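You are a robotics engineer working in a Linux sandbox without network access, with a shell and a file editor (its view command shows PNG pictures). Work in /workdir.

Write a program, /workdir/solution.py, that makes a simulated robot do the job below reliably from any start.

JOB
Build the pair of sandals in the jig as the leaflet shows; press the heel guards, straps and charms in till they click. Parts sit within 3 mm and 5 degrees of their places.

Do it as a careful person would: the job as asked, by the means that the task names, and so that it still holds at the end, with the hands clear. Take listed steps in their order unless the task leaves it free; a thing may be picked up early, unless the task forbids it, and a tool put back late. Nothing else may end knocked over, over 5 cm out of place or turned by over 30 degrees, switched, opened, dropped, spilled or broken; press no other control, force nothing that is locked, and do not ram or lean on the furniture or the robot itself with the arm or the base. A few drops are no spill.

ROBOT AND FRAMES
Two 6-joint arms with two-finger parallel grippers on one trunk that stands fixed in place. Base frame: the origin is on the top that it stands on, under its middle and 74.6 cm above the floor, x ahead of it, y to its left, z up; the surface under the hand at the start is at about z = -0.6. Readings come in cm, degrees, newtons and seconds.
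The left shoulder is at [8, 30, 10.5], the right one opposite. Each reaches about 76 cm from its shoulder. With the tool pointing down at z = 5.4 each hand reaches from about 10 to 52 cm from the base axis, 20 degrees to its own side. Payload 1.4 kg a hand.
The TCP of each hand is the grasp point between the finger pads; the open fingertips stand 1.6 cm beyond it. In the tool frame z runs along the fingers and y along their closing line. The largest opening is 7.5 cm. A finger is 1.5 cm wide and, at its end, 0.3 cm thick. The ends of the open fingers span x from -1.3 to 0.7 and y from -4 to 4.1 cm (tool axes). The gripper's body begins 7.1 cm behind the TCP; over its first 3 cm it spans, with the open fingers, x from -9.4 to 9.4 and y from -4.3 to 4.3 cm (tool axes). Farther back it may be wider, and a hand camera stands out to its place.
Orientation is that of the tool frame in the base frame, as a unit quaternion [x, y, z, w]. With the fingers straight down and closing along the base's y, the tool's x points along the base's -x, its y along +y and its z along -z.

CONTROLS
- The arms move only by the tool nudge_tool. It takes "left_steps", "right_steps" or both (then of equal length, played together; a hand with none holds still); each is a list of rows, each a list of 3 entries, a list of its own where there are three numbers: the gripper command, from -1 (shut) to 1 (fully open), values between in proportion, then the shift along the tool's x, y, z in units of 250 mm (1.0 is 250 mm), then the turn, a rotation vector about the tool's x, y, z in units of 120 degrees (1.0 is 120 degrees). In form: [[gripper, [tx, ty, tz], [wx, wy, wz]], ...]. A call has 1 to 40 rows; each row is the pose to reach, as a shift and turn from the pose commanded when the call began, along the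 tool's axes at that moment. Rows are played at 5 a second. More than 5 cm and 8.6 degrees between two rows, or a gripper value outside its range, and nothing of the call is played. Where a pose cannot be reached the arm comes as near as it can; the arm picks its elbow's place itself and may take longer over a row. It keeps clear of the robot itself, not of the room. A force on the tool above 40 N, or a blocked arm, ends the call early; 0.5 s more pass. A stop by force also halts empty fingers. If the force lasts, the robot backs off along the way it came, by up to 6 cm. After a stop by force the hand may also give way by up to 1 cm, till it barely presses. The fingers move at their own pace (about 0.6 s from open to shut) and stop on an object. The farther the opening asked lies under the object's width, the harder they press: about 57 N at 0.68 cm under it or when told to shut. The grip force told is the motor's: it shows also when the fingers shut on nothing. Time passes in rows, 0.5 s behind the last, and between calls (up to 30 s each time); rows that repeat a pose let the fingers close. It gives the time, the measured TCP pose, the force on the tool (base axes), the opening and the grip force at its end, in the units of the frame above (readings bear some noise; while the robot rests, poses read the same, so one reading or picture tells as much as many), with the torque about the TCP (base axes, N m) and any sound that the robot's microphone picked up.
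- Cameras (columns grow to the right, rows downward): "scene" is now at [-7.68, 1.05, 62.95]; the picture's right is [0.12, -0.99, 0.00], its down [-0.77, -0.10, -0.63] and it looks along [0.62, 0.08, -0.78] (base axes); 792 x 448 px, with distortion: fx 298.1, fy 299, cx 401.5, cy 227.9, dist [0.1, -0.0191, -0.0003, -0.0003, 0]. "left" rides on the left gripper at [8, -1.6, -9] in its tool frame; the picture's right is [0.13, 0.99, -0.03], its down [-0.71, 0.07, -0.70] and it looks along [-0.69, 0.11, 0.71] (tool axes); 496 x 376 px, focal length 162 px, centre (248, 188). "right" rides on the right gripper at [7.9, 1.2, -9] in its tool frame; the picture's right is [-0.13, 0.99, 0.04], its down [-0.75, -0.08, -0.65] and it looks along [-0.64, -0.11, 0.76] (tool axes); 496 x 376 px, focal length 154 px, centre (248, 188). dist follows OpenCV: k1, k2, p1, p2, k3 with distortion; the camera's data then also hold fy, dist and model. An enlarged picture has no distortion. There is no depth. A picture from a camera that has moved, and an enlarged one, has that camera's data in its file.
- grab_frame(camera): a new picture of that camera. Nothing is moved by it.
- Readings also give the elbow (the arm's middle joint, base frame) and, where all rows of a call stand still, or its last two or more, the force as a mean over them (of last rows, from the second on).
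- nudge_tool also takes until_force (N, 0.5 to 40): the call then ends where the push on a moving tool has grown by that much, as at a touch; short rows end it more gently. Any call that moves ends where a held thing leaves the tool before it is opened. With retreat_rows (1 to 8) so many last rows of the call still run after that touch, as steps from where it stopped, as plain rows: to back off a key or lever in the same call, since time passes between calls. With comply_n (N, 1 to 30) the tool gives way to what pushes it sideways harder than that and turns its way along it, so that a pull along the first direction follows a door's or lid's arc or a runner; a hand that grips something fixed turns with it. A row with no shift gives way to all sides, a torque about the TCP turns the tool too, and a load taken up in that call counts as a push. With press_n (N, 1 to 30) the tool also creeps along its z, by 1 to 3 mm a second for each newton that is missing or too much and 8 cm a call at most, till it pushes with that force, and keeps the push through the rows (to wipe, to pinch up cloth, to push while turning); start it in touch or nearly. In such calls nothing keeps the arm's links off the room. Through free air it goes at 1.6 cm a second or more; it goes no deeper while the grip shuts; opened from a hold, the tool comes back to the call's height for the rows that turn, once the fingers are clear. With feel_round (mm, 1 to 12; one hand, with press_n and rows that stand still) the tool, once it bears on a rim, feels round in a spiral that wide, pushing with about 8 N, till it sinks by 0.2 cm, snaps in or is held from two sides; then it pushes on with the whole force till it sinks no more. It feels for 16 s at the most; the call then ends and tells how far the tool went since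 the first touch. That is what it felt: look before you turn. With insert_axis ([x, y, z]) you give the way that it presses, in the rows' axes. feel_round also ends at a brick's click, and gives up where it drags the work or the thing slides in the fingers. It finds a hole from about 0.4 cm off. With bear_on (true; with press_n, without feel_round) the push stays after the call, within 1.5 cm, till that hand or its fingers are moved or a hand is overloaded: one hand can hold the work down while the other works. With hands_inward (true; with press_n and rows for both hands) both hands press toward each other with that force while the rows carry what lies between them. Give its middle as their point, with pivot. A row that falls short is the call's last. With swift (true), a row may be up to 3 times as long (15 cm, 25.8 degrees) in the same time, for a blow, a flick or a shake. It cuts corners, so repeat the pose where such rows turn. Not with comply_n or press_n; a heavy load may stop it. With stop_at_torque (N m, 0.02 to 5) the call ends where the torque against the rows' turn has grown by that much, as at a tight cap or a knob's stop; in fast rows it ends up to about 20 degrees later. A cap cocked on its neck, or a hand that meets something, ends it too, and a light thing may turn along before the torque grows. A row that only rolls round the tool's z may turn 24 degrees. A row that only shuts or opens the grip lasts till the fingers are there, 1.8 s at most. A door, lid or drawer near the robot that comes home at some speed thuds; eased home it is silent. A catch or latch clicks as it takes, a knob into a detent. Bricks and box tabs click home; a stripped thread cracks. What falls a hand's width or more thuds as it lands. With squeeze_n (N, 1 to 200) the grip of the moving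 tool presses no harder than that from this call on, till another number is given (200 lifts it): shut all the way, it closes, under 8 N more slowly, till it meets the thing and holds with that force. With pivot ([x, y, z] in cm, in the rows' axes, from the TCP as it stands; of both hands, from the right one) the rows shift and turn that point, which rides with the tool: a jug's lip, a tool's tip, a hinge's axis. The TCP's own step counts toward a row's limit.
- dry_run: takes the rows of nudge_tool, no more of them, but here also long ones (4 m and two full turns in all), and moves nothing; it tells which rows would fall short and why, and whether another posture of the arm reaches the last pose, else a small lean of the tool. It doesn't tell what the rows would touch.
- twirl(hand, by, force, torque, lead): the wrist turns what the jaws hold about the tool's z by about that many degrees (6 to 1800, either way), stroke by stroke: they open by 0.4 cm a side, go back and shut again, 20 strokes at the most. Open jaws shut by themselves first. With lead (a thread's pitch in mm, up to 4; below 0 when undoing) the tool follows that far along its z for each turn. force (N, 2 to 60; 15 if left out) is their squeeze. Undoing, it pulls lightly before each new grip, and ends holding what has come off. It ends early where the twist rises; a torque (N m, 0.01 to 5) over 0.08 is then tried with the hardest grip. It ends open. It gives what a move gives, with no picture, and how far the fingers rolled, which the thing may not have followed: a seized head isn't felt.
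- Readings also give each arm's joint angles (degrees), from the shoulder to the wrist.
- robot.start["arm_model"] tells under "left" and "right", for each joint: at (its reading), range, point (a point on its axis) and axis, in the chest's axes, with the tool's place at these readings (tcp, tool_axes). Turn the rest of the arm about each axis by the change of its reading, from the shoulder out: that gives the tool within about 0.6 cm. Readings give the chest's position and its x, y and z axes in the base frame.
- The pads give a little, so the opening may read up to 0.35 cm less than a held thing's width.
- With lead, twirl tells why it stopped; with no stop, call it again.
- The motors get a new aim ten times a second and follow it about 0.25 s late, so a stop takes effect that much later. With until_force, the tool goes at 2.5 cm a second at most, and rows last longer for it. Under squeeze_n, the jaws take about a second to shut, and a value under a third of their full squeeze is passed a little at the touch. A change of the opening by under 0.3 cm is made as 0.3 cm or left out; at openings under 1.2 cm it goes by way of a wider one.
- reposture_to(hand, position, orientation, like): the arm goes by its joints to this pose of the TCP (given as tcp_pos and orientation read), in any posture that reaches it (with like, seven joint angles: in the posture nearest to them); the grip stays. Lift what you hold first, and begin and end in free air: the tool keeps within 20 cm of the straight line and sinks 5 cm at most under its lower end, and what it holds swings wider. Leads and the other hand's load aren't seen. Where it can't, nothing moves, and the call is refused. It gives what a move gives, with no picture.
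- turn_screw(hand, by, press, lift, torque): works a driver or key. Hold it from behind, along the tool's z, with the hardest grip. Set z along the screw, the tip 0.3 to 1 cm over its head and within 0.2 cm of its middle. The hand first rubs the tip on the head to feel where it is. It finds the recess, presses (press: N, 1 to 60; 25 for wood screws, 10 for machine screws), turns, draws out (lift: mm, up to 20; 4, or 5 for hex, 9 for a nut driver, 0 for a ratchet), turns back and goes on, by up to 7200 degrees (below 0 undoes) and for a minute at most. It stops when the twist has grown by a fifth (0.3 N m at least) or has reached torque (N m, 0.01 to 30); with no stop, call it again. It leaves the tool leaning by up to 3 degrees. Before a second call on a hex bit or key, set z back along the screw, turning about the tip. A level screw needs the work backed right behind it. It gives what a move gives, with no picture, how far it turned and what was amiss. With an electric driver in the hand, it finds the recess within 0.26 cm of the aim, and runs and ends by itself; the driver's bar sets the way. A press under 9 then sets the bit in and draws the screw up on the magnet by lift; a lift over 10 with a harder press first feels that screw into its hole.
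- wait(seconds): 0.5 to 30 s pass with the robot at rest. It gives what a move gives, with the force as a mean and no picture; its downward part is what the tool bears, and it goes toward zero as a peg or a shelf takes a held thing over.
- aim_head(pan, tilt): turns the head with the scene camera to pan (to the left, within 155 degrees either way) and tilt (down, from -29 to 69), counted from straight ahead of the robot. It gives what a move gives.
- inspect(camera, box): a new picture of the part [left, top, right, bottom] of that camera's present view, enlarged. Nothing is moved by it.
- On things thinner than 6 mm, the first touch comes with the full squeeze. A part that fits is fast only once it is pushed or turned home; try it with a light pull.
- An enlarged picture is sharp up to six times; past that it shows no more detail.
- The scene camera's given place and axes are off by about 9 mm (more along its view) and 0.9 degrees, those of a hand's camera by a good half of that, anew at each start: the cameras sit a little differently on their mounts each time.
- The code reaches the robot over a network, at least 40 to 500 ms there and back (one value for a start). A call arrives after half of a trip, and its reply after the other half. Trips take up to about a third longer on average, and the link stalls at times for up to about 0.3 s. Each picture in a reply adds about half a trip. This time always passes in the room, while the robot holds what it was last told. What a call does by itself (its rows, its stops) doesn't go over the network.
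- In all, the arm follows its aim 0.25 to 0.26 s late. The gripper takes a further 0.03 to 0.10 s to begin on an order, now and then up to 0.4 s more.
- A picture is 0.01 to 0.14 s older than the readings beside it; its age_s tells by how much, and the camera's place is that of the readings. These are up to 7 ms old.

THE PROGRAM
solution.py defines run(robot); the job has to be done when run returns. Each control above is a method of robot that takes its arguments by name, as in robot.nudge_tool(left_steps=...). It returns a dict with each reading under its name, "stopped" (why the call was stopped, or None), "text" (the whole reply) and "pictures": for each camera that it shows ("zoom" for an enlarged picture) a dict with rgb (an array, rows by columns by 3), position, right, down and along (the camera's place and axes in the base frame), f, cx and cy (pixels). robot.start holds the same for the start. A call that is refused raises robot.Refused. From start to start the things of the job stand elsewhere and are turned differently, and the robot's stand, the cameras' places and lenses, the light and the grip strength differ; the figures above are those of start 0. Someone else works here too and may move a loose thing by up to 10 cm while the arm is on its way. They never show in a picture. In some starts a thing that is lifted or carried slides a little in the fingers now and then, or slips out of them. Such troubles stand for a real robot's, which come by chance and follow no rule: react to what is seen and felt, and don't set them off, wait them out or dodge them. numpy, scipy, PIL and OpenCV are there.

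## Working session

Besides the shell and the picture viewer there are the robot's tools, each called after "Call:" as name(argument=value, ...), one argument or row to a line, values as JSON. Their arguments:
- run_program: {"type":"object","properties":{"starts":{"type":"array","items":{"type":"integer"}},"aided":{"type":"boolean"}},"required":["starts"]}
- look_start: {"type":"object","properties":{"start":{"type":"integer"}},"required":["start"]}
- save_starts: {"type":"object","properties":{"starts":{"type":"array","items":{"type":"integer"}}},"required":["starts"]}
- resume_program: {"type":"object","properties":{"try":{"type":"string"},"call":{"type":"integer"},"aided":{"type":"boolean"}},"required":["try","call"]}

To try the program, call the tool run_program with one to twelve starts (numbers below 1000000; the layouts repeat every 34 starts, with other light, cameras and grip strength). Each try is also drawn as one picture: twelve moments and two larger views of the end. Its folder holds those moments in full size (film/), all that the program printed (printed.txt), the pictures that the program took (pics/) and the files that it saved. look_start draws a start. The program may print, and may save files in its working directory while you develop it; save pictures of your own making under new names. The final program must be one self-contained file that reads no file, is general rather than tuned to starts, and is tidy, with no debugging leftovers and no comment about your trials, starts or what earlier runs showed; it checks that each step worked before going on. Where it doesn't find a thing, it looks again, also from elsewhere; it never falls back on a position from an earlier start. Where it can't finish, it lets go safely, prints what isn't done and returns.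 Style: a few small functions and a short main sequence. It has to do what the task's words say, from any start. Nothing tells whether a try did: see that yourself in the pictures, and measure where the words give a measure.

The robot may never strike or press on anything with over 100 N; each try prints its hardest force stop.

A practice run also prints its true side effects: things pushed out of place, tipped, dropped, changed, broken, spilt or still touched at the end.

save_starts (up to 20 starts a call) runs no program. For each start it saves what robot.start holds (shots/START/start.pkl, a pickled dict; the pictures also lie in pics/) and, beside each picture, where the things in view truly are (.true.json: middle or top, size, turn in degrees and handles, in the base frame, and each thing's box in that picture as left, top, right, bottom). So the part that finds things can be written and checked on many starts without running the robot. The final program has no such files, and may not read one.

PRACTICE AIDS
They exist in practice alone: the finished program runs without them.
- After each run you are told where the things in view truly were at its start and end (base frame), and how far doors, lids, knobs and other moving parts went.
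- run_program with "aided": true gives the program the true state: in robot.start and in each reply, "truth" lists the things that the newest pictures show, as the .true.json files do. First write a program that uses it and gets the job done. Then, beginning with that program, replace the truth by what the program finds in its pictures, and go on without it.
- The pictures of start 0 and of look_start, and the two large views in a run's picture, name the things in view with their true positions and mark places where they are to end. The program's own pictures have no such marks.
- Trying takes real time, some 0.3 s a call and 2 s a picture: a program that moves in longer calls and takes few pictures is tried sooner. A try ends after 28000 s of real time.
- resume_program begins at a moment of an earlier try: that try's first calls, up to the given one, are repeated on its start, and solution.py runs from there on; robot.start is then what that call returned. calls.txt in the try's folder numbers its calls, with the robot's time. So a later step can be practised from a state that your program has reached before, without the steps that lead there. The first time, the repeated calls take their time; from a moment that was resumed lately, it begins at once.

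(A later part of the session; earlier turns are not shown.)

Call:
run_program(
  starts=[0],
)

```text
start 0: the program ran to its end; ended at 5 s after 8 calls; force stops 0; side effects: none; picture: runs/005_start0/film.png
truly, at the start (base frame, cm): left-foot sandal sole middle [42.6, -45.7, 0.5], turned -108.0 degrees; round heel cushion middle [41.9, 19.6, -0.2], turned 24.0 degrees; square toe cushion middle [21.4, 4.5, -0.2], turned 162.0 degrees; left-foot footbed middle [20.2, 20.3, -0.1], turned 94.0 degrees; right-foot sandal sole middle [35.5, 40.5, 0.5], turned -61.0 degrees; round heel cushion middle [38.9, -17.7, -0.2], turned -42.0 degrees; square toe cushion middle [46.6, -20.1, -0.2], turned 146.0 degrees; right-foot footbed middle [58.6, -26.1, -0.1], turned 175.0 degrees; orange heel guard middle [33.8, -26.8, 0.5], turned 134.0 degrees; orange sandal strap middle [33.3, 15.5, 1.7], turned 85.0 degrees; yellow star charm middle [21.1, -10.3, 0.1], turned -25.0 degrees; blue ball charm middle [38.1, -14.3, 0.5], turned 117.0 degrees; white cloud charm middle [45.8, 10.0, 0.0], turned 38.0 degrees; teal heel guard middle [15.2, -7.8, 0.5], turned -8.0 degrees; teal sandal strap middle [17.3, -31.9, 1.7], turned -153.0 degrees; purple flower charm middle [60.1, -26.5, 1.0], turned 105.0 degrees
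truly, at the end (base frame, cm): left-foot sandal sole middle [42.6, -45.7, 0.5], turned -108.0 degrees; round heel cushion middle [41.9, 19.6, -0.2], turned 24.0 degrees; square toe cushion middle [21.4, 4.5, -0.2], turned 162.0 degrees; left-foot footbed middle [20.2, 20.3, -0.1], turned 94.0 degrees; right-foot sandal sole middle [35.5, 40.5, 0.5], turned -61.0 degrees; round heel cushion middle [38.9, -17.7, -0.2], turned -42.0 degrees; square toe cushion middle [46.6, -20.1, -0.2], turned 146.0 degrees; right-foot footbed middle [58.6, -26.1, -0.1], turned 175.0 degrees; orange heel guard middle [33.8, -26.8, 0.5], turned 134.0 degrees; orange sandal strap middle [33.3, 15.5, 1.7], turned 85.0 degrees; yellow star charm middle [21.1, -10.3, 0.1], turned -25.0 degrees; blue ball charm middle [38.1, -14.3, 0.5], turned 117.0 degrees; white cloud charm middle [45.8, 10.0, 0.0], turned 38.0 degrees; teal sandal strap middle [17.3, -31.9, 1.7], turned -153.0 degrees; purple flower charm middle [60.1, -26.5, 1.0], turned 105.0 degrees; red heart charm middle [23.9, -16.1, 0.1], turned -114.0 degrees
7.50 times; it has an f, cx and cy of its own
7.49 times; it has an f, cx and cy of its own
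6.93 times; it has an f, cx and cy of its own
6.92 times; it has an f, cx and cy of its own
3.60 times; it has an f, cx and cy of its own
```

View /workdir/runs/005_start0/pics/003_zoom.png

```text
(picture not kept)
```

View /workdir/runs/005_start0/pics/004_zoom.png

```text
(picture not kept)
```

View /workdir/runs/005_start0/pics/005_zoom.png

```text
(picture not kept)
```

View /workdir/runs/005_start0/pics/006_zoom.png

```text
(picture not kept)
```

View /workdir/runs/005_start0/pics/007_zoom.png

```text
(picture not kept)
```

View /workdir/runs/005_start0/pics/008_zoom.png

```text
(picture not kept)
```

```bash
cd /workdir; mkdir -p v; python3 - <<'E'
import cv2, numpy as np
for k in range(0,34,6):
    ims=[]
    for s in range(k,k+6):
        im=cv2.imread(f'shots/{s%34}/pics/000_scene.png')
        cv2.putText(im,str(s),(10,30),0,1,(0,255,255),2)
        ims.append(im)
    cv2.imwrite(f'v/m{k}.png',np.vstack([np.hstack(ims[i:i+2]) for i in (0,2,4)]))
E
```

```text
(no output)
```

View /workdir/v/m0.png

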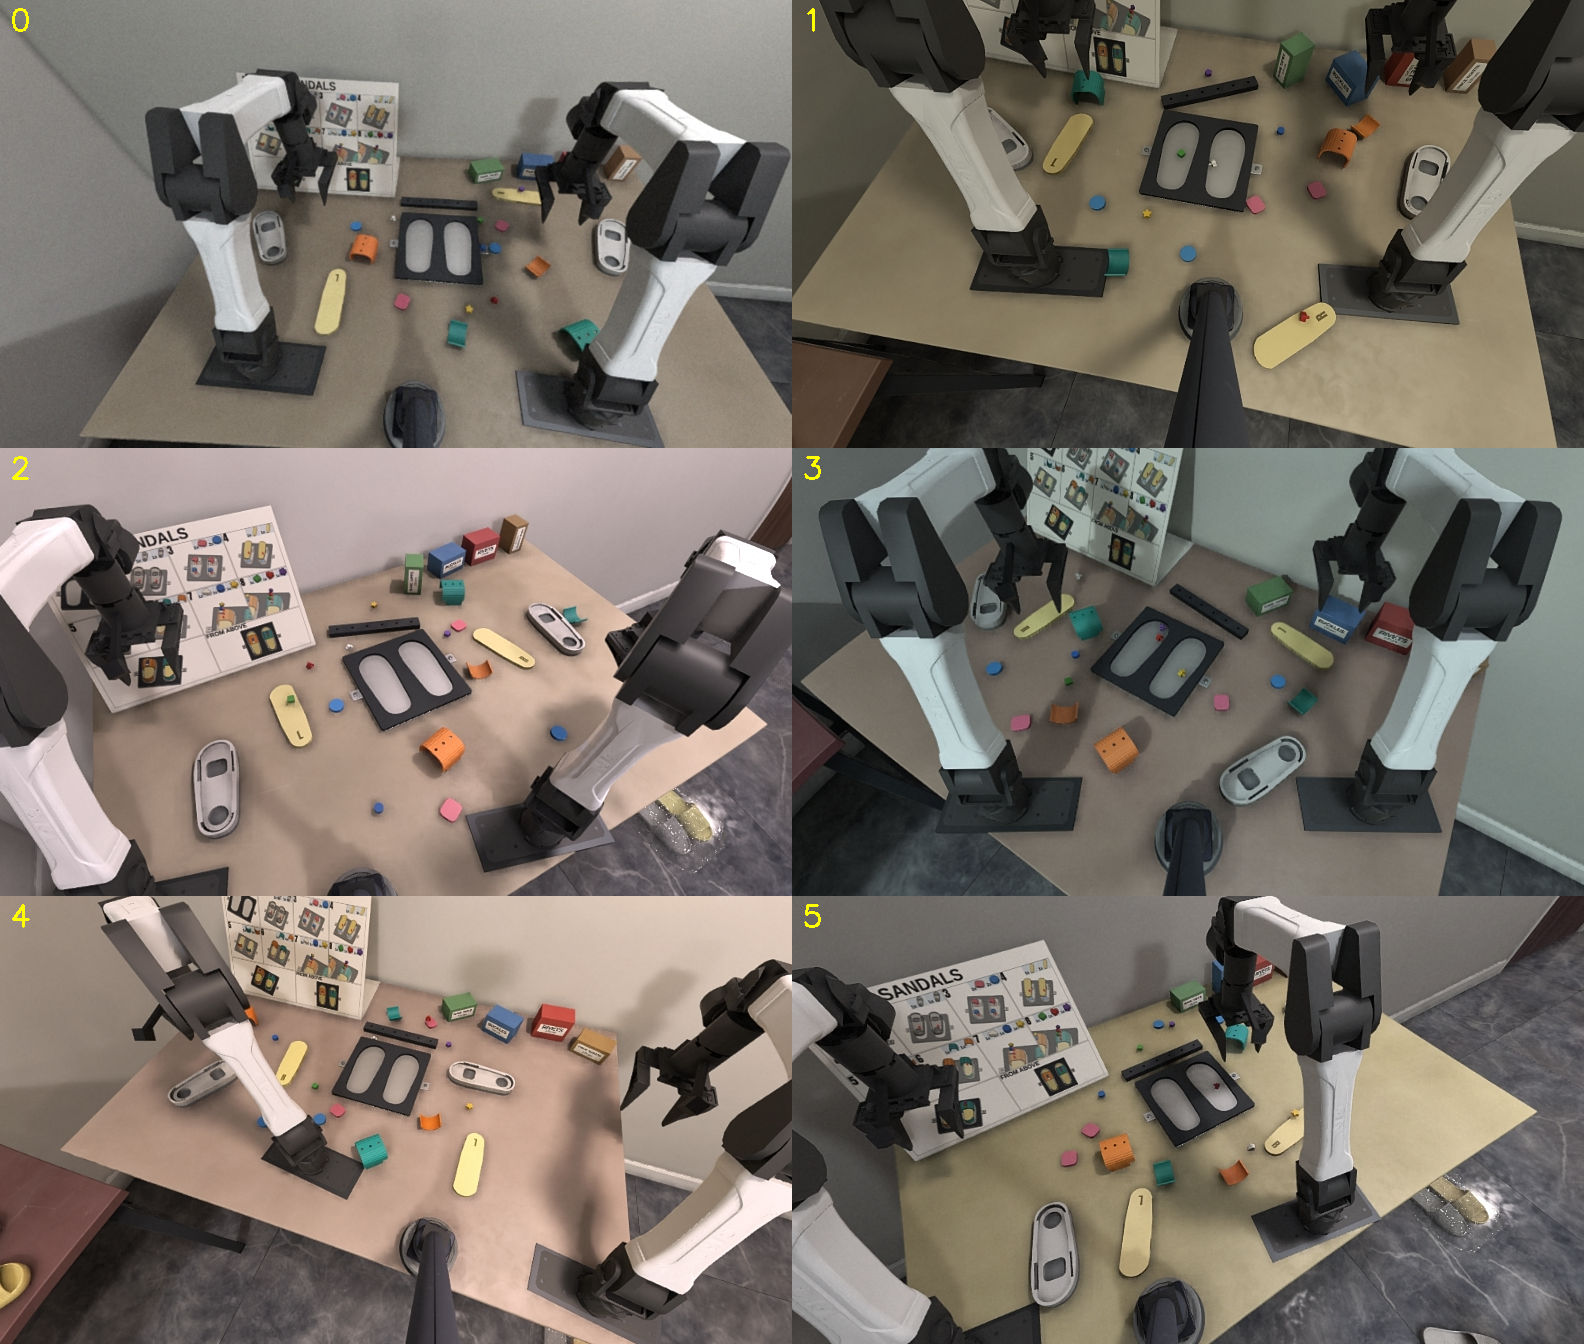

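View /workdir/v/m6.png

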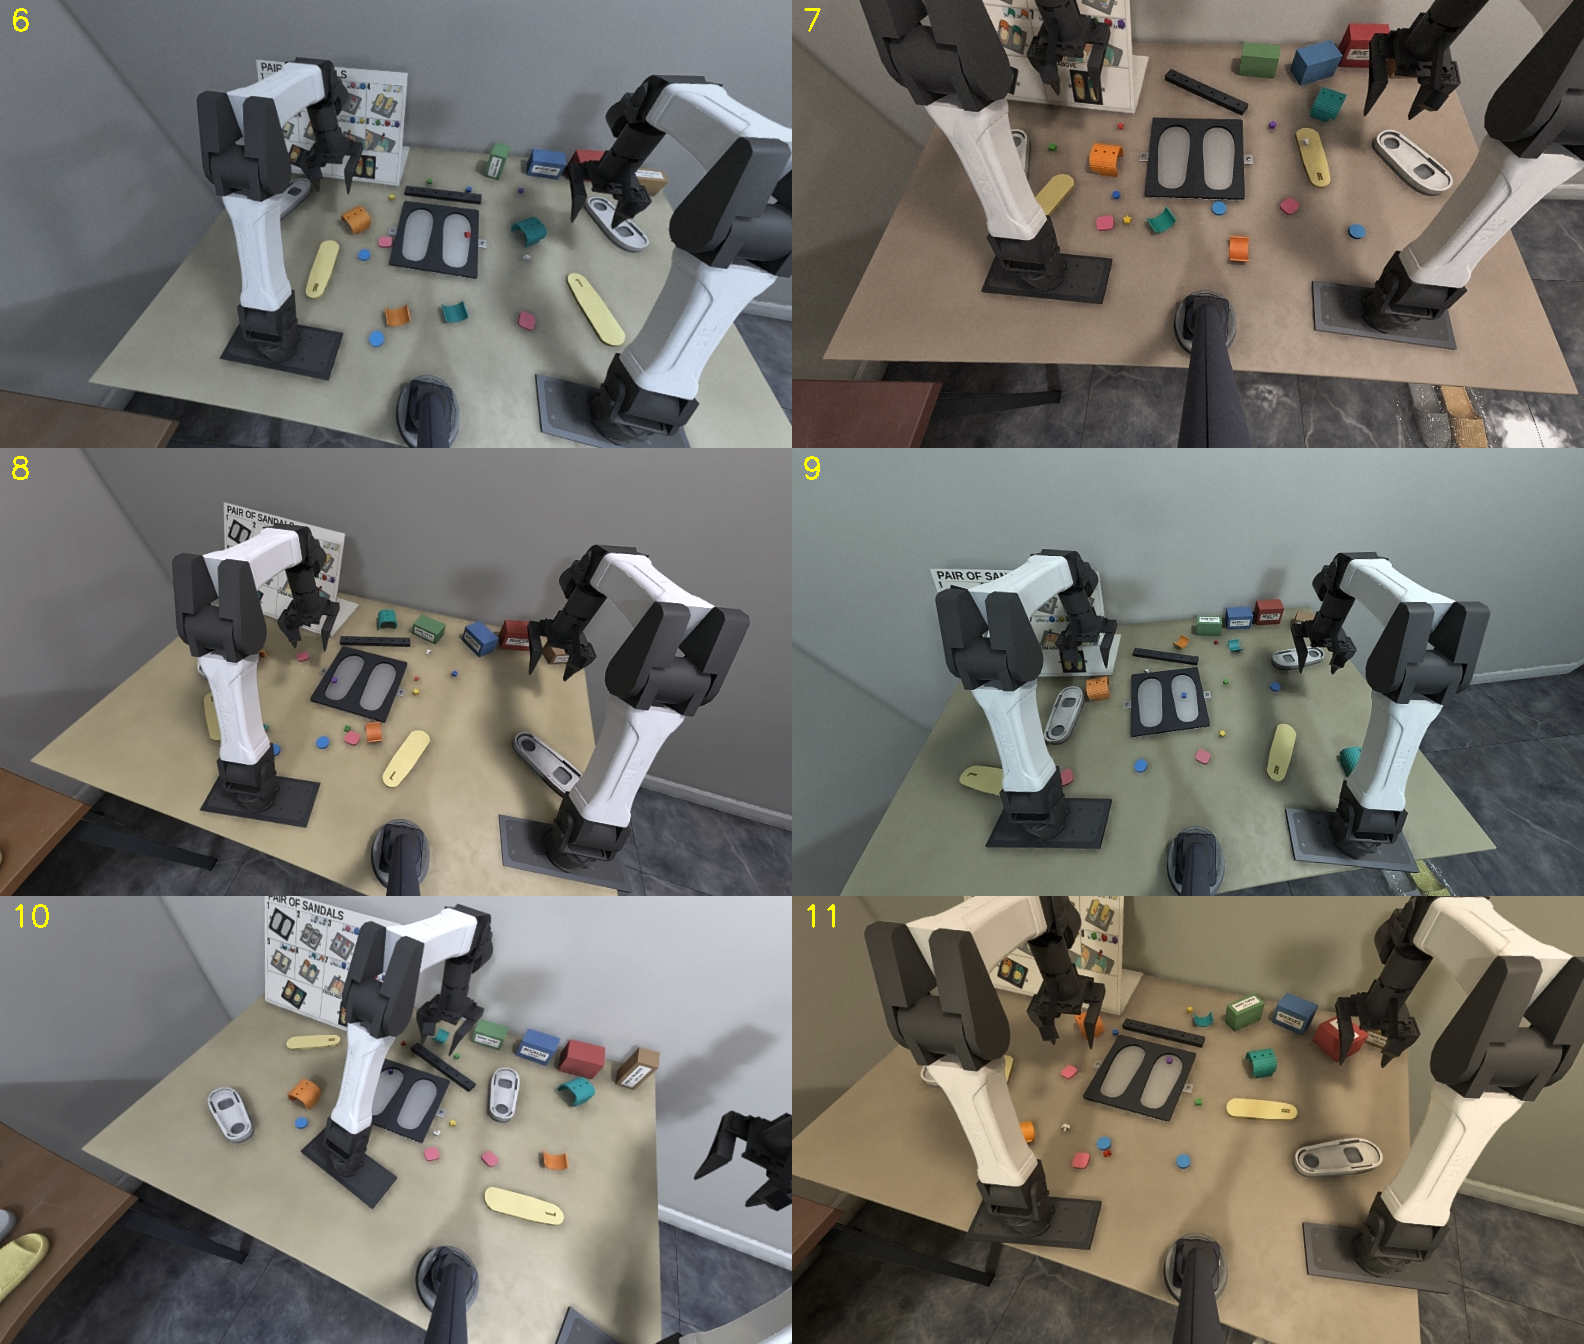

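View /workdir/v/m12.png

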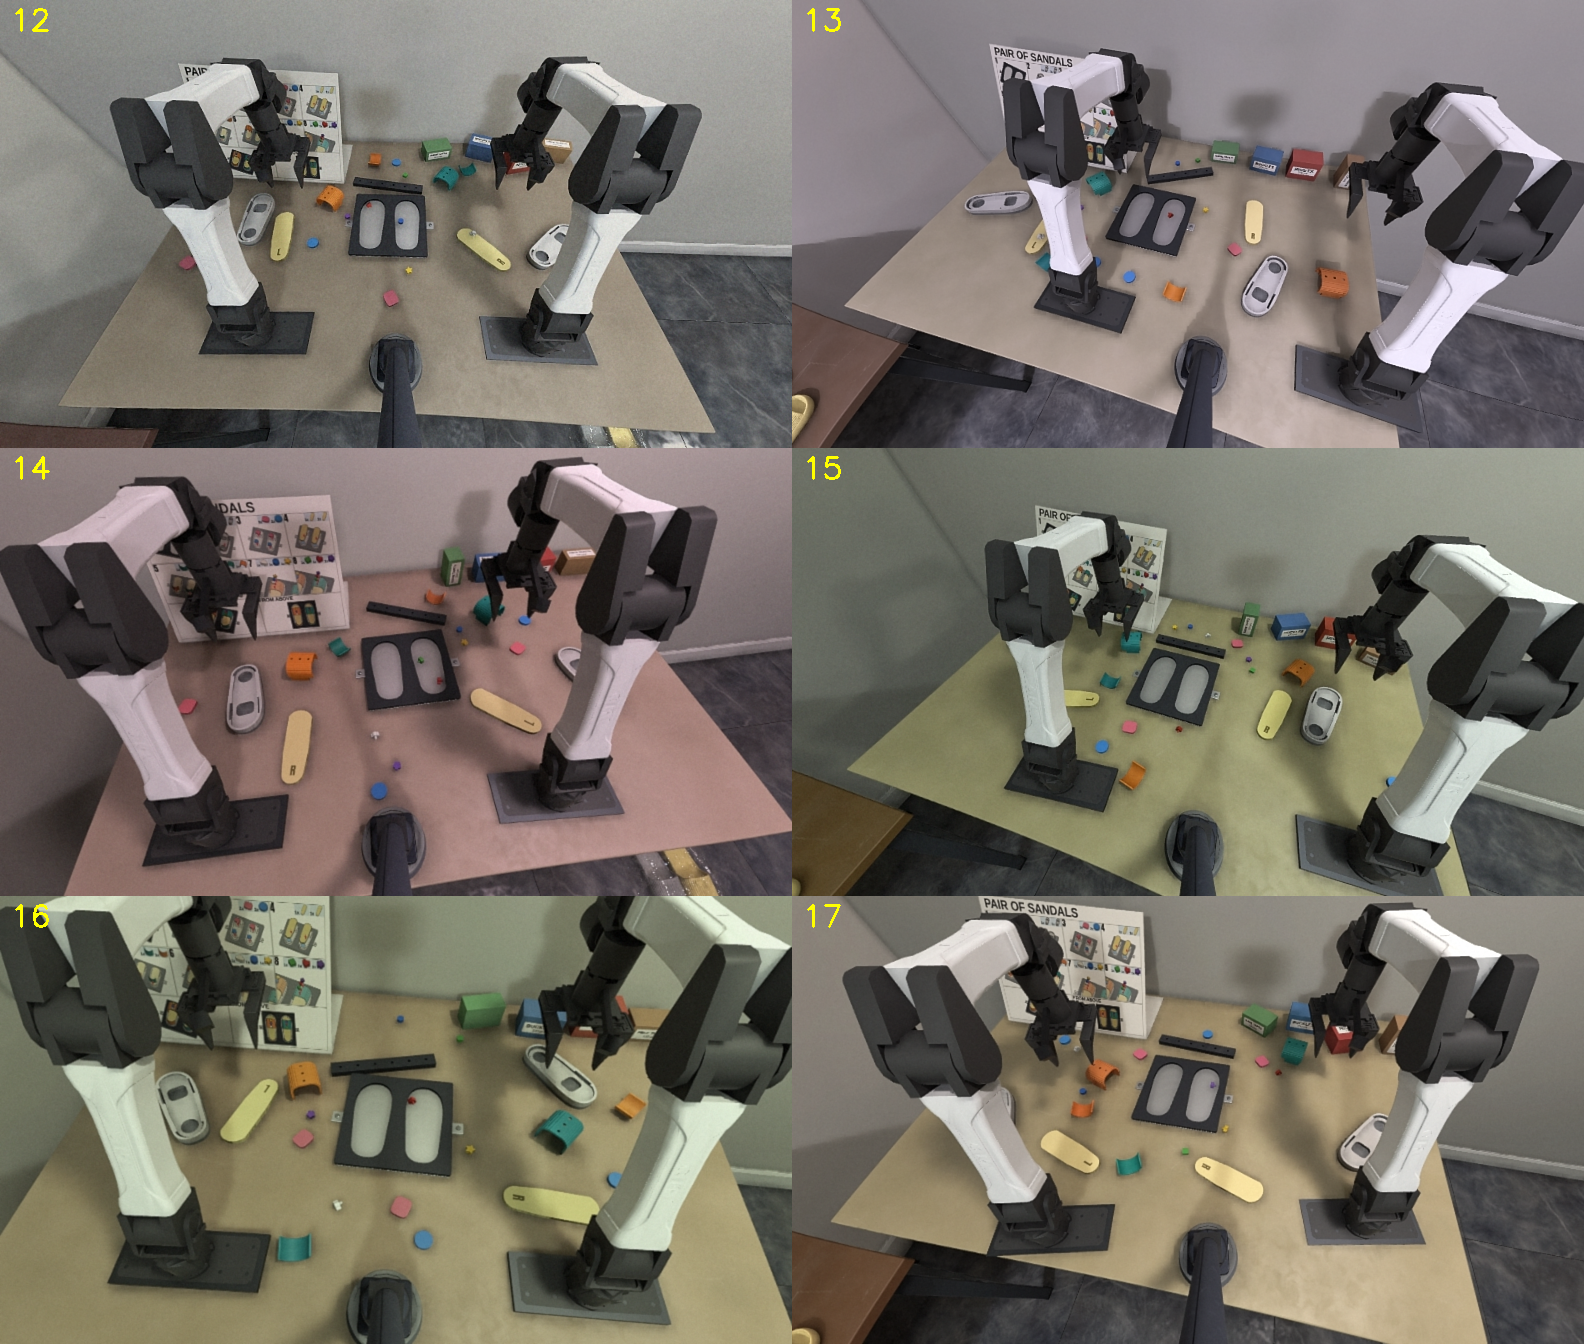

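View /workdir/v/m18.png

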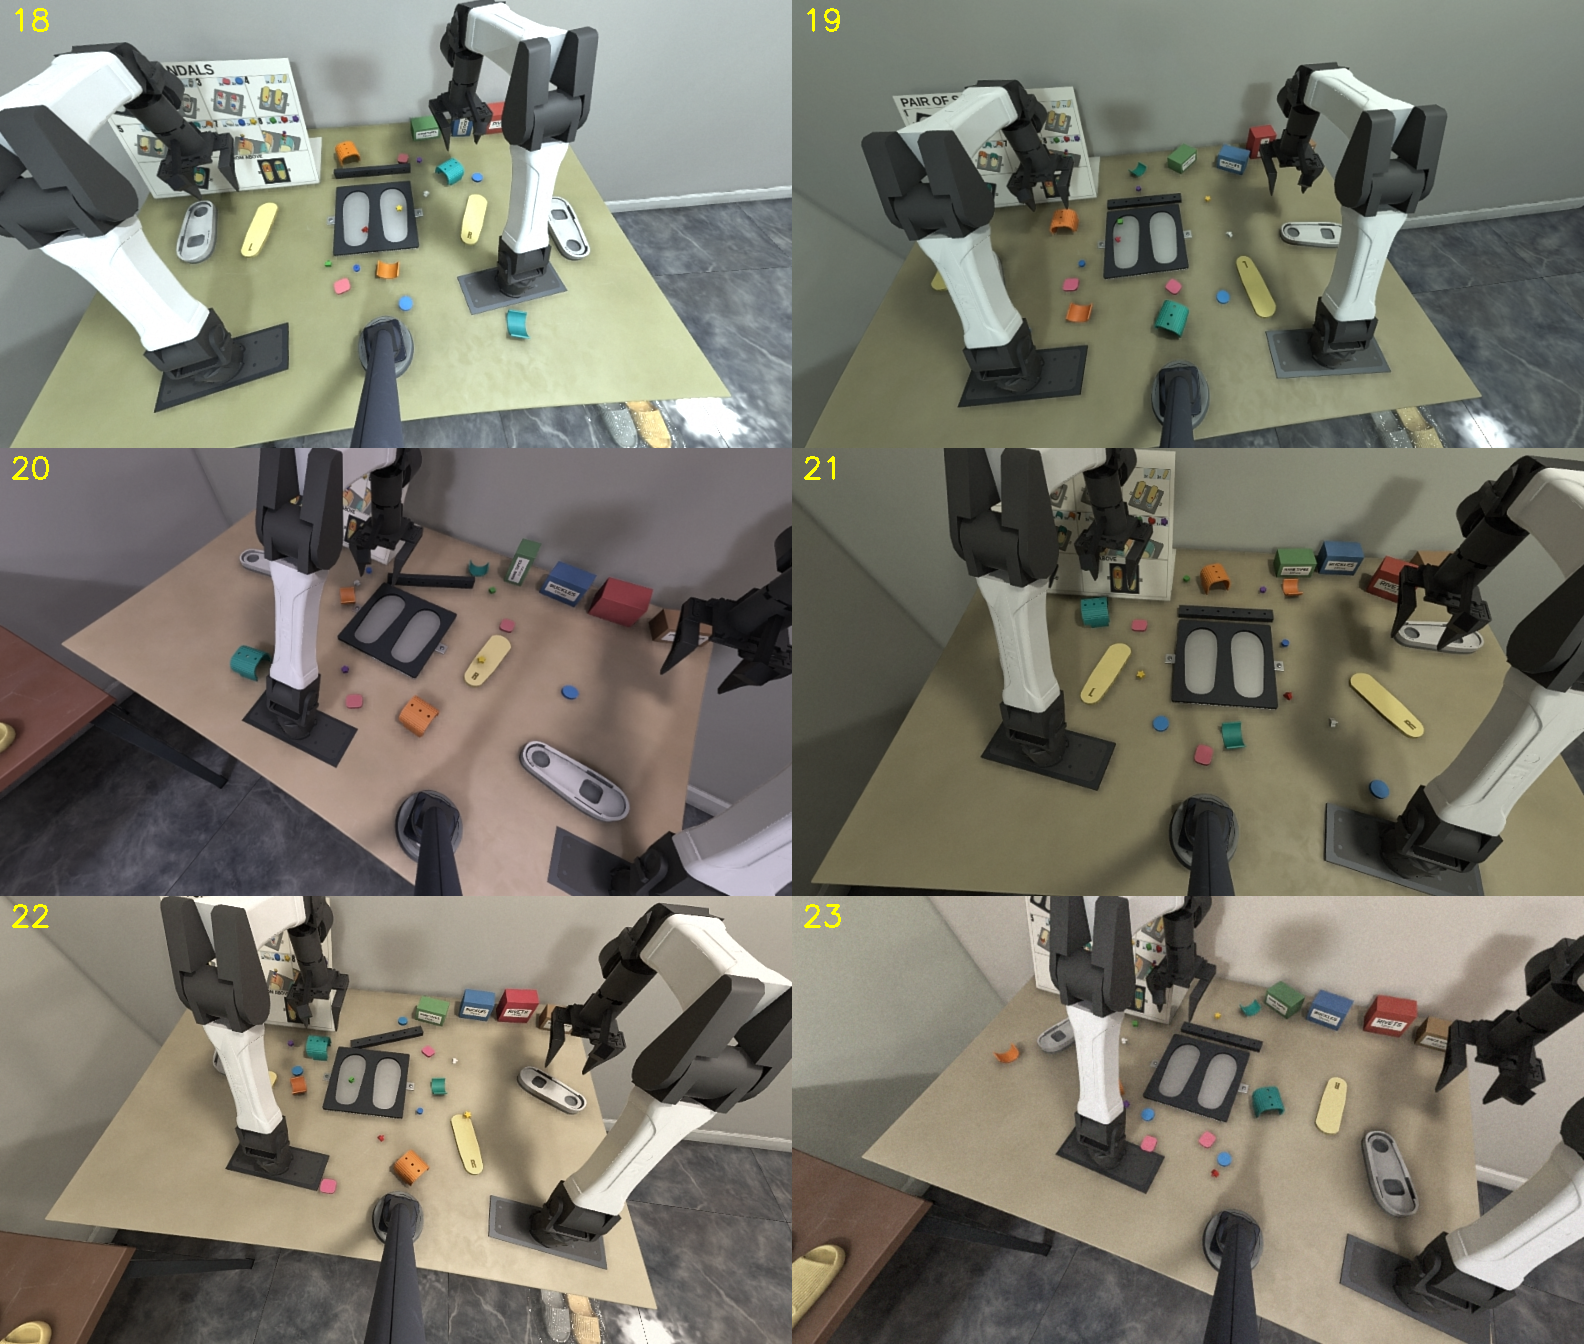

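View /workdir/v/m24.png

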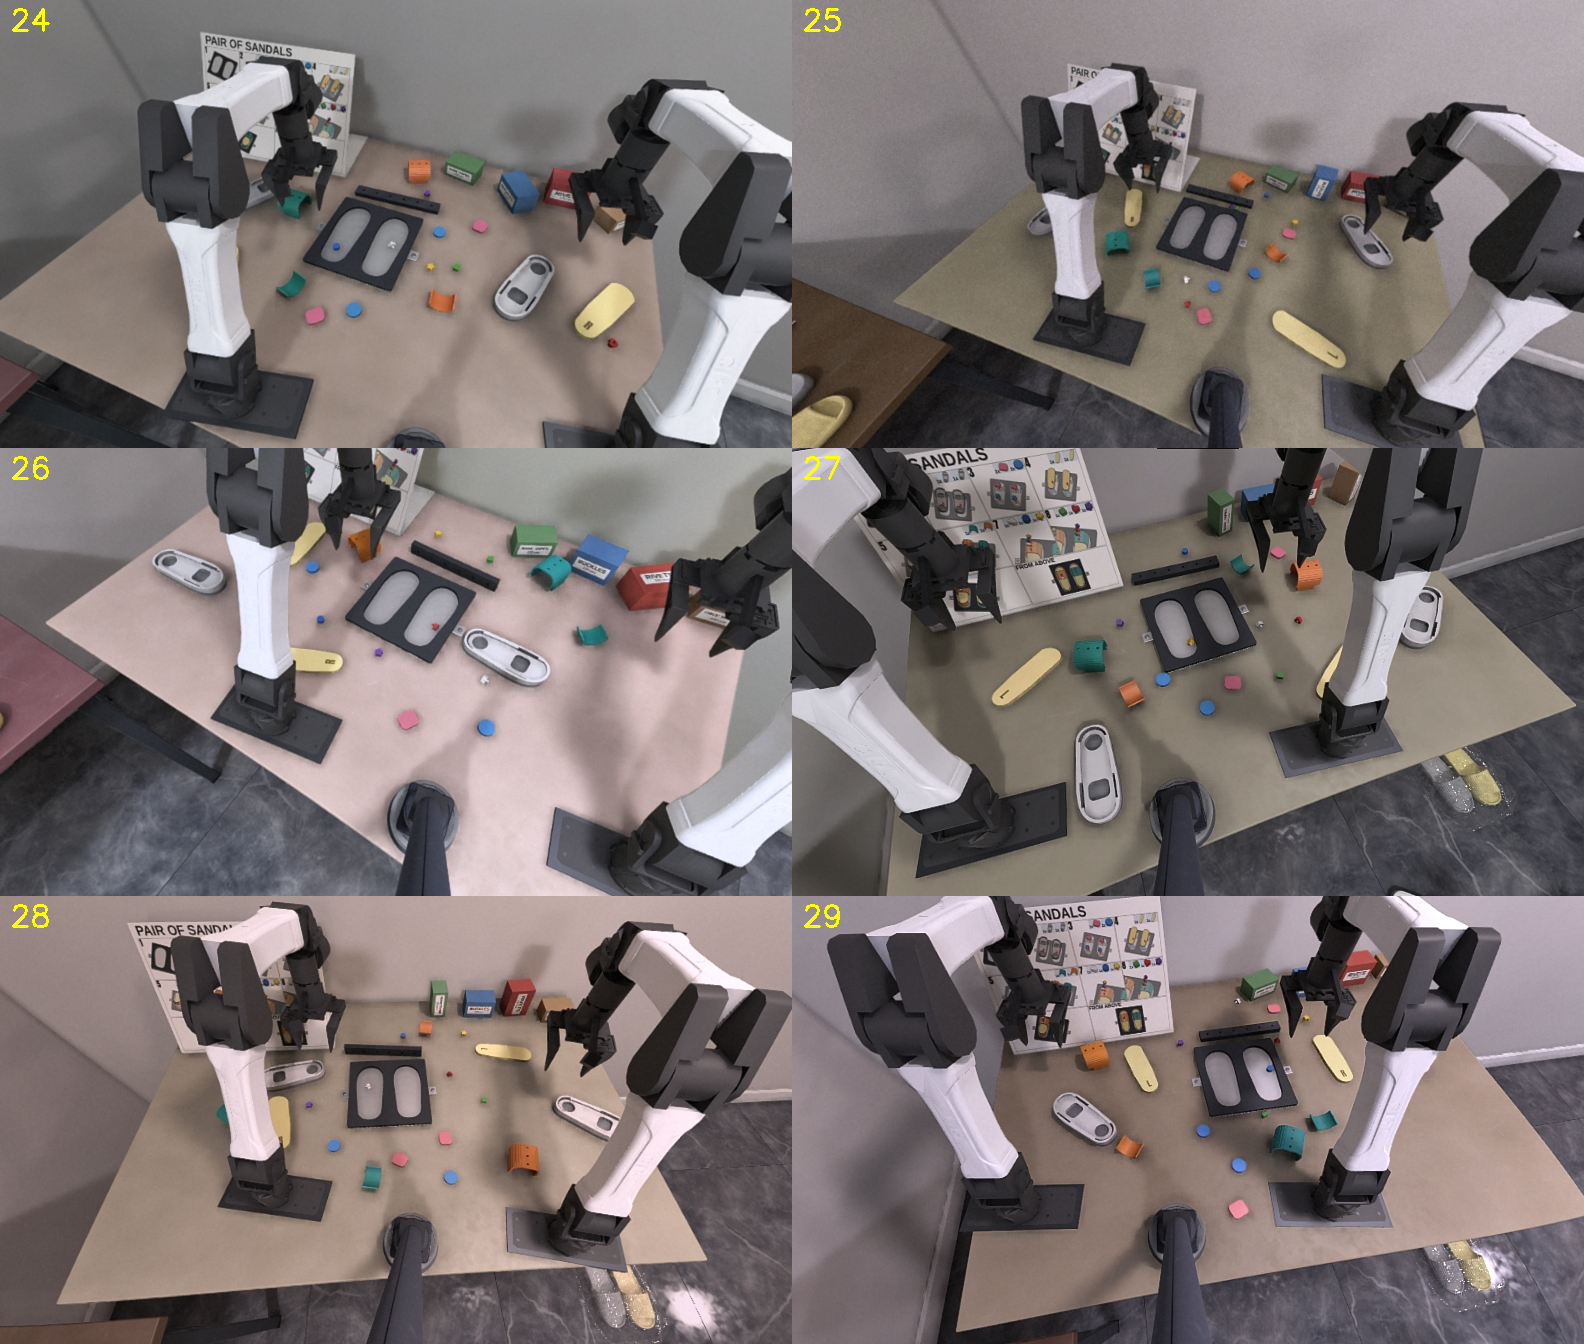

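View /workdir/v/m30.png

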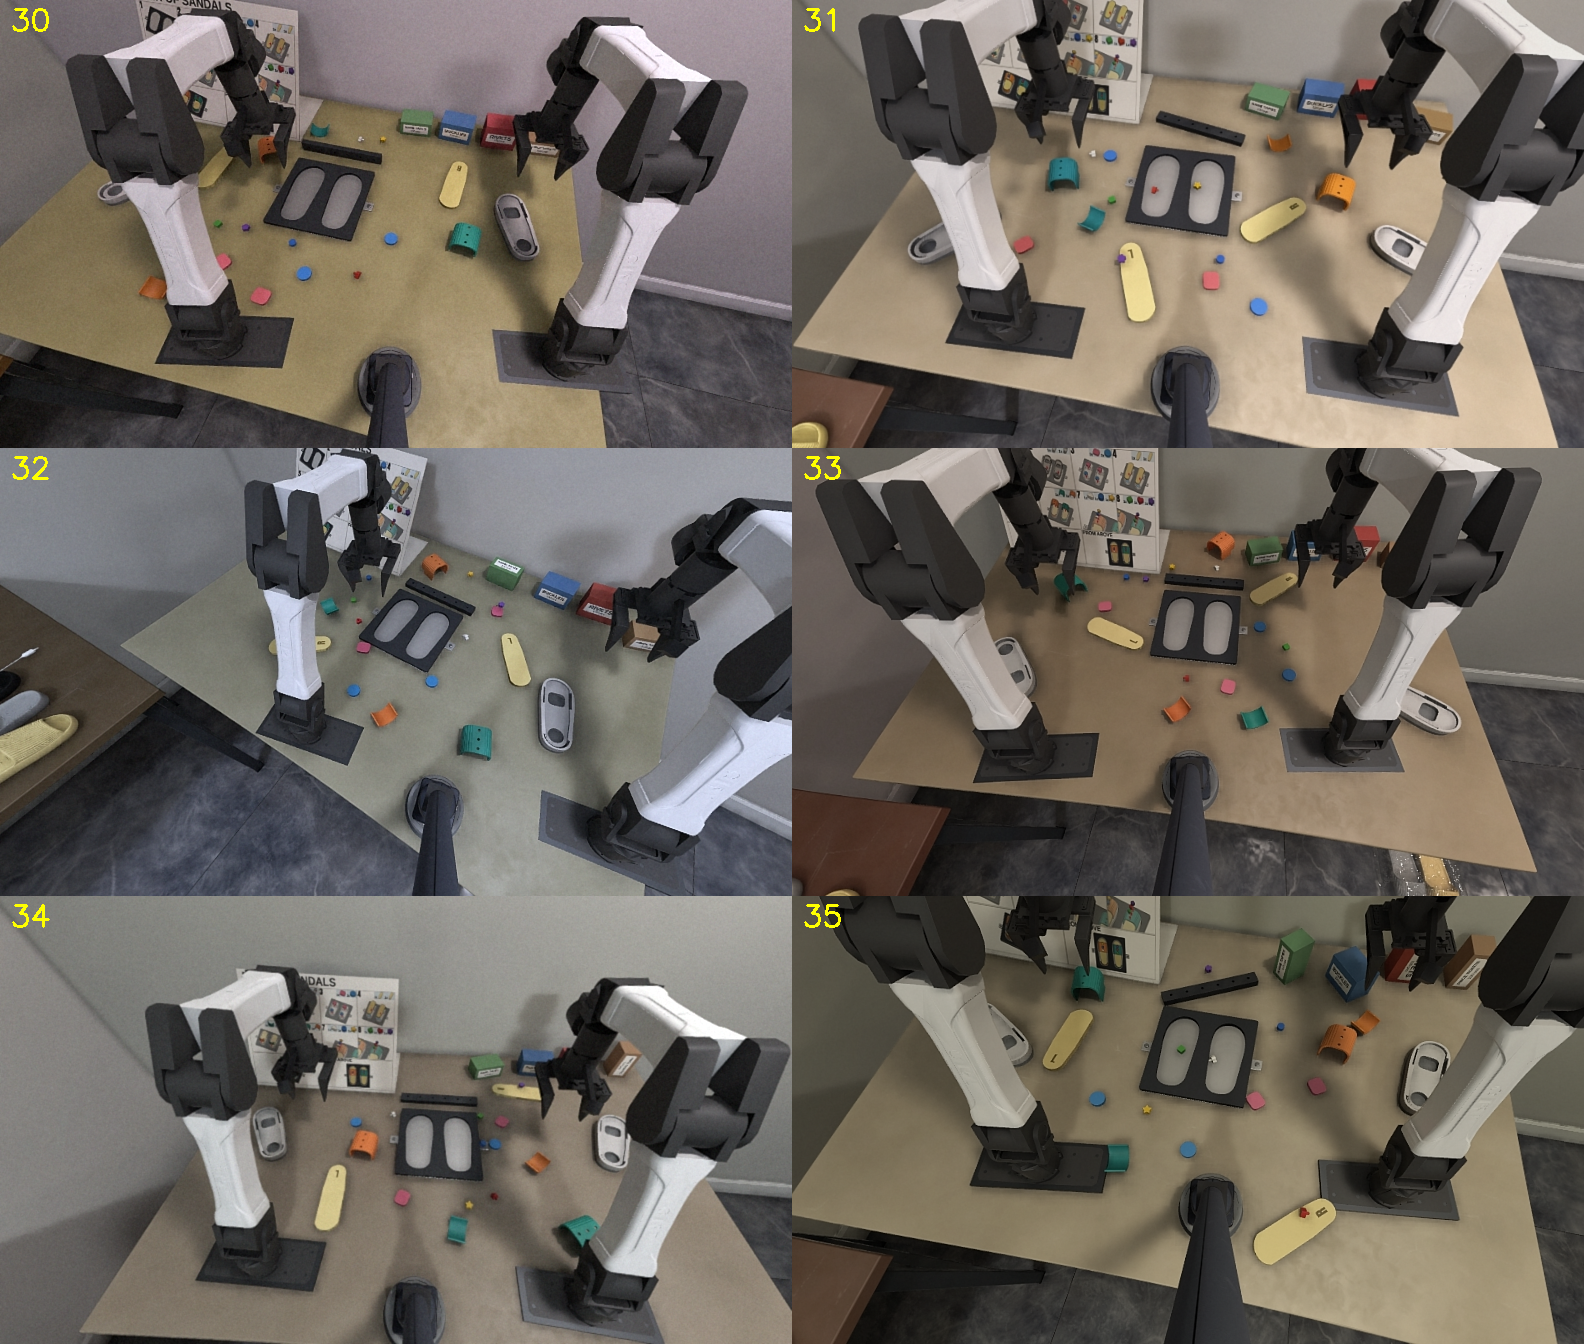

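```bash
cd /workdir
python3 - <<'E'
import pickle, numpy as np
from scipy.spatial.transform import Rotation as R
np.set_printoptions(precision=3,suppress=True,linewidth=150)
for side in('left','right'):
  Z=[]
  for s in range(34):
    d=pickle.load(open(f'shots/{s}/start.pkl','rb'))
    m=d['arm_model'][side]
    idx=[0,1,3,4,5,6]
    P=np.array(m['point'])[idx];A=np.array(m['axis'])[idx];q=np.array(m['at'])[idx]
    q0=np.array([0,0,0,0,90,0.])
    tcp=np.array(m['tcp']);T=np.array(m['tool_axes']).T
    P=P.copy();A=A.copy()
    for i in range(6):
        r=R.from_rotvec(A[i]/np.linalg.norm(A[i])*np.radians(q0[i]-q[i])).as_matrix()
        for j in range(i+1,6):
            P[j]=P[i]+r@(P[j]-P[i]);A[j]=r@A[j]
        tcp=P[i]+r@(tcp-P[i]);T=r@T
    Z.append(np.vstack([P,A,tcp,T]))
  Z=np.array(Z);print(side);print(np.hstack([Z.mean(0),Z.std(0)]))
for s in range(0,34,3):
    d=pickle.load(open(f'shots/{s}/start.pkl','rb'))
    out=[]
    for side in('left','right'):
        p=d['pictures'][side];Rt=R.from_quat(d[side+'_orientation']).as_matrix()
        out+= [Rt.T@(p['position']-d[side+'_tcp_pos']),Rt.T@p['along'],p['f'],p['rgb'].shape[:2],p.get('dist')]
    print(s,*out); p=d['pictures']['scene'];print('    ',p['position'],p['f'],p['rgb'].shape,d['head pan, tilt'],d['left_tcp_pos'],d['chest position'])
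E
```

```text
left
[[ 6.    30.    -4.09   0.     0.     0.   ]
 [ 8.    29.998 -0.     0.     0.002  0.   ]
 [ 7.998 29.998 26.403  0.003  0.003  0.003]
 [ 1.998 29.998 50.904  0.005  0.003  0.004]
 [-1.951 30.    58.304  0.006  0.003  0.004]
 [ 1.998 30.    61.833  0.006  0.003  0.004]
 [ 0.     0.    -1.     0.     0.     0.   ]
 [ 0.     1.     0.     0.     0.     0.   ]
 [ 0.     1.     0.     0.     0.     0.   ]
 [ 0.     1.    -0.     0.     0.     0.   ]
 [-1.    -0.     0.     0.     0.     0.   ]
 [-0.     0.    -1.     0.     0.     0.   ]
 [ 6.398 30.    74.934  0.008  0.003  0.005]
 [ 1.     0.     0.     0.     0.     0.   ]
 [-0.     1.    -0.     0.     0.     0.   ]
 [-0.     0.     1.     0.     0.     0.   ]]
right
[[  6.    -30.     -4.09    0.      0.      0.   ]
 [  8.    -29.998  -0.      0.      0.002   0.   ]
 [  8.    -29.998  26.402   0.003   0.002   0.003]
 [  2.    -29.997  50.902   0.004   0.003   0.004]
 [ -1.949 -30.     58.302   0.007   0.003   0.005]
 [  2.    -29.999  61.831   0.006   0.003   0.006]
 [  0.      0.      1.      0.      0.      0.   ]
 [  0.      1.      0.      0.      0.      0.   ]
 [  0.      1.     -0.      0.      0.      0.   ]
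 [  0.      1.      0.      0.      0.      0.   ]
 [  1.     -0.     -0.      0.      0.      0.   ]
 [  0.      0.      1.      0.      0.      0.   ]
 [  6.401 -29.999  74.931   0.007   0.003   0.005]
 [  1.      0.      0.      0.      0.      0.   ]
 [ -0.      1.      0.      0.      0.      0.   ]
 [ -0.     -0.      1.      0.      0.      0.   ]]
0 [ 7.951 -1.575 -8.98 ] [-0.691  0.111  0.715] 161.9 (376, 496) None [ 7.993  1.245 -9.034] [-0.64  -0.115  0.759] 154.0 (376, 496) None
     [-7.68  1.05 62.95] 298.1 (448, 792, 3) [7.2, 51.2] [39.69, 29.45, 11.57] [-0.01, 0.01, 10.51]
3 [ 8.229 -1.517 -9.437] [-0.585  0.142  0.799] 156.9 (376, 496) None [ 8.069  2.105 -8.987] [-0.697 -0.106  0.709] 164.5 (376, 496) None
     [-8.52  0.09 61.93] 350.9 (448, 792, 3) [0.7, 58.6] [39.77, 29.43, 11.51] [-0.0, -0.01, 10.5]
6 [ 8.254 -1.318 -8.985] [-0.641  0.194  0.743] 158.4 (376, 496) None [ 8.113  2.022 -9.194] [-0.659 -0.08   0.748] 182.2 (376, 496) None
     [-7.75  1.55 62.97] 292.5 (448, 792, 3) [10.7, 51.2] [39.85, 29.48, 11.32] [0.01, 0.0, 10.5]
9 [ 8.422 -1.063 -9.269] [-0.633  0.159  0.758] 160.8 (376, 496) None [ 8.158  1.854 -9.434] [-0.643 -0.118  0.757] 187.1 (376, 496) None
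     [-7.28  0.38 63.42] 266.0 (448, 792, 3) [2.5, 48.1] [39.68, 29.44, 11.56] [0.01, -0.01, 10.5]
12 [ 7.695 -1.828 -9.342] [-0.623  0.077  0.779] 178.5 (376, 496) None [ 7.84   2.028 -9.28 ] [-0.607 -0.072  0.791] 150.6 (376, 496) None
     [-8.03  0.17 62.44] 262.6 (448, 792, 3) [1.2, 54.8] [39.67, 29.38, 11.52] [-0.0, -0.01, 10.5]
15 [ 7.332 -1.021 -8.933] [-0.628  0.158  0.762] 157.9 (376, 496) None [ 8.075  1.904 -9.052] [-0.705 -0.144  0.694] 156.9 (376, 496) None
     [-7.83  1.83 62.94] 273.6 (448, 792, 3) [12.6, 51.3] [39.69, 29.46, 11.54] [0.01, 0.0, 10.49]
18 [ 8.395 -1.871 -9.485] [-0.655  0.067  0.753] 166.3 (376, 496) None [ 7.781  2.153 -9.245] [-0.606 -0.078  0.792] 162.0 (376, 496) None
     [-8.69 -2.01 62.03] 272.2 (448, 792, 3) [-15.4, 57.9] [39.84, 29.48, 11.51] [-0.01, 0.0, 10.5]
21 [ 7.978 -2.192 -9.108] [-0.655  0.172  0.736] 183.7 (376, 496) None [ 8.814  1.376 -9.461] [-0.586 -0.134  0.799] 156.6 (376, 496) None
     [-8.69  1.96 62.01] 341.9 (448, 792, 3) [15.0, 58.0] [39.62, 29.46, 11.37] [0.01, 0.0, 10.48]
24 [ 7.748 -0.987 -8.982] [-0.576  0.139  0.805] 167.5 (376, 496) None [ 8.397  1.908 -9.126] [-0.601 -0.181  0.779] 162.9 (376, 496) None
     [-7.43  1.33 63.34] 353.4 (448, 792, 3) [8.8, 48.6] [39.85, 29.46, 11.55] [0.02, 0.01, 10.5]
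27 [ 7.569 -1.181 -9.034] [-0.631  0.105  0.768] 160.7 (376, 496) None [ 7.71   1.82  -9.082] [-0.62  -0.153  0.769] 176.0 (376, 496) None
     [-9.08 -1.69 61.58] 328.6 (448, 792, 3) [-13.7, 61.3] [39.61, 29.45, 12.23] [-0.0, 0.0, 10.51]
30 [ 7.956 -1.384 -9.451] [-0.629  0.153  0.762] 164.0 (376, 496) None [ 7.772  1.248 -9.144] [-0.625 -0.1    0.774] 183.1 (376, 496) None
     [-8.11  0.38 62.37] 315.3 (448, 792, 3) [2.8, 55.4] [39.81, 29.45, 11.29] [0.01, -0.02, 10.49]
33 [ 8.12  -1.082 -9.191] [-0.658  0.07   0.749] 155.2 (376, 496) None [ 8.364  1.314 -9.05 ] [-0.585 -0.093  0.806] 162.8 (376, 496) None
     [-8.71 -0.31 61.74] 290.9 (448, 792, 3) [-2.4, 60.1] [39.59, 29.49, 11.69] [0.01, 0.0, 10.49]
```

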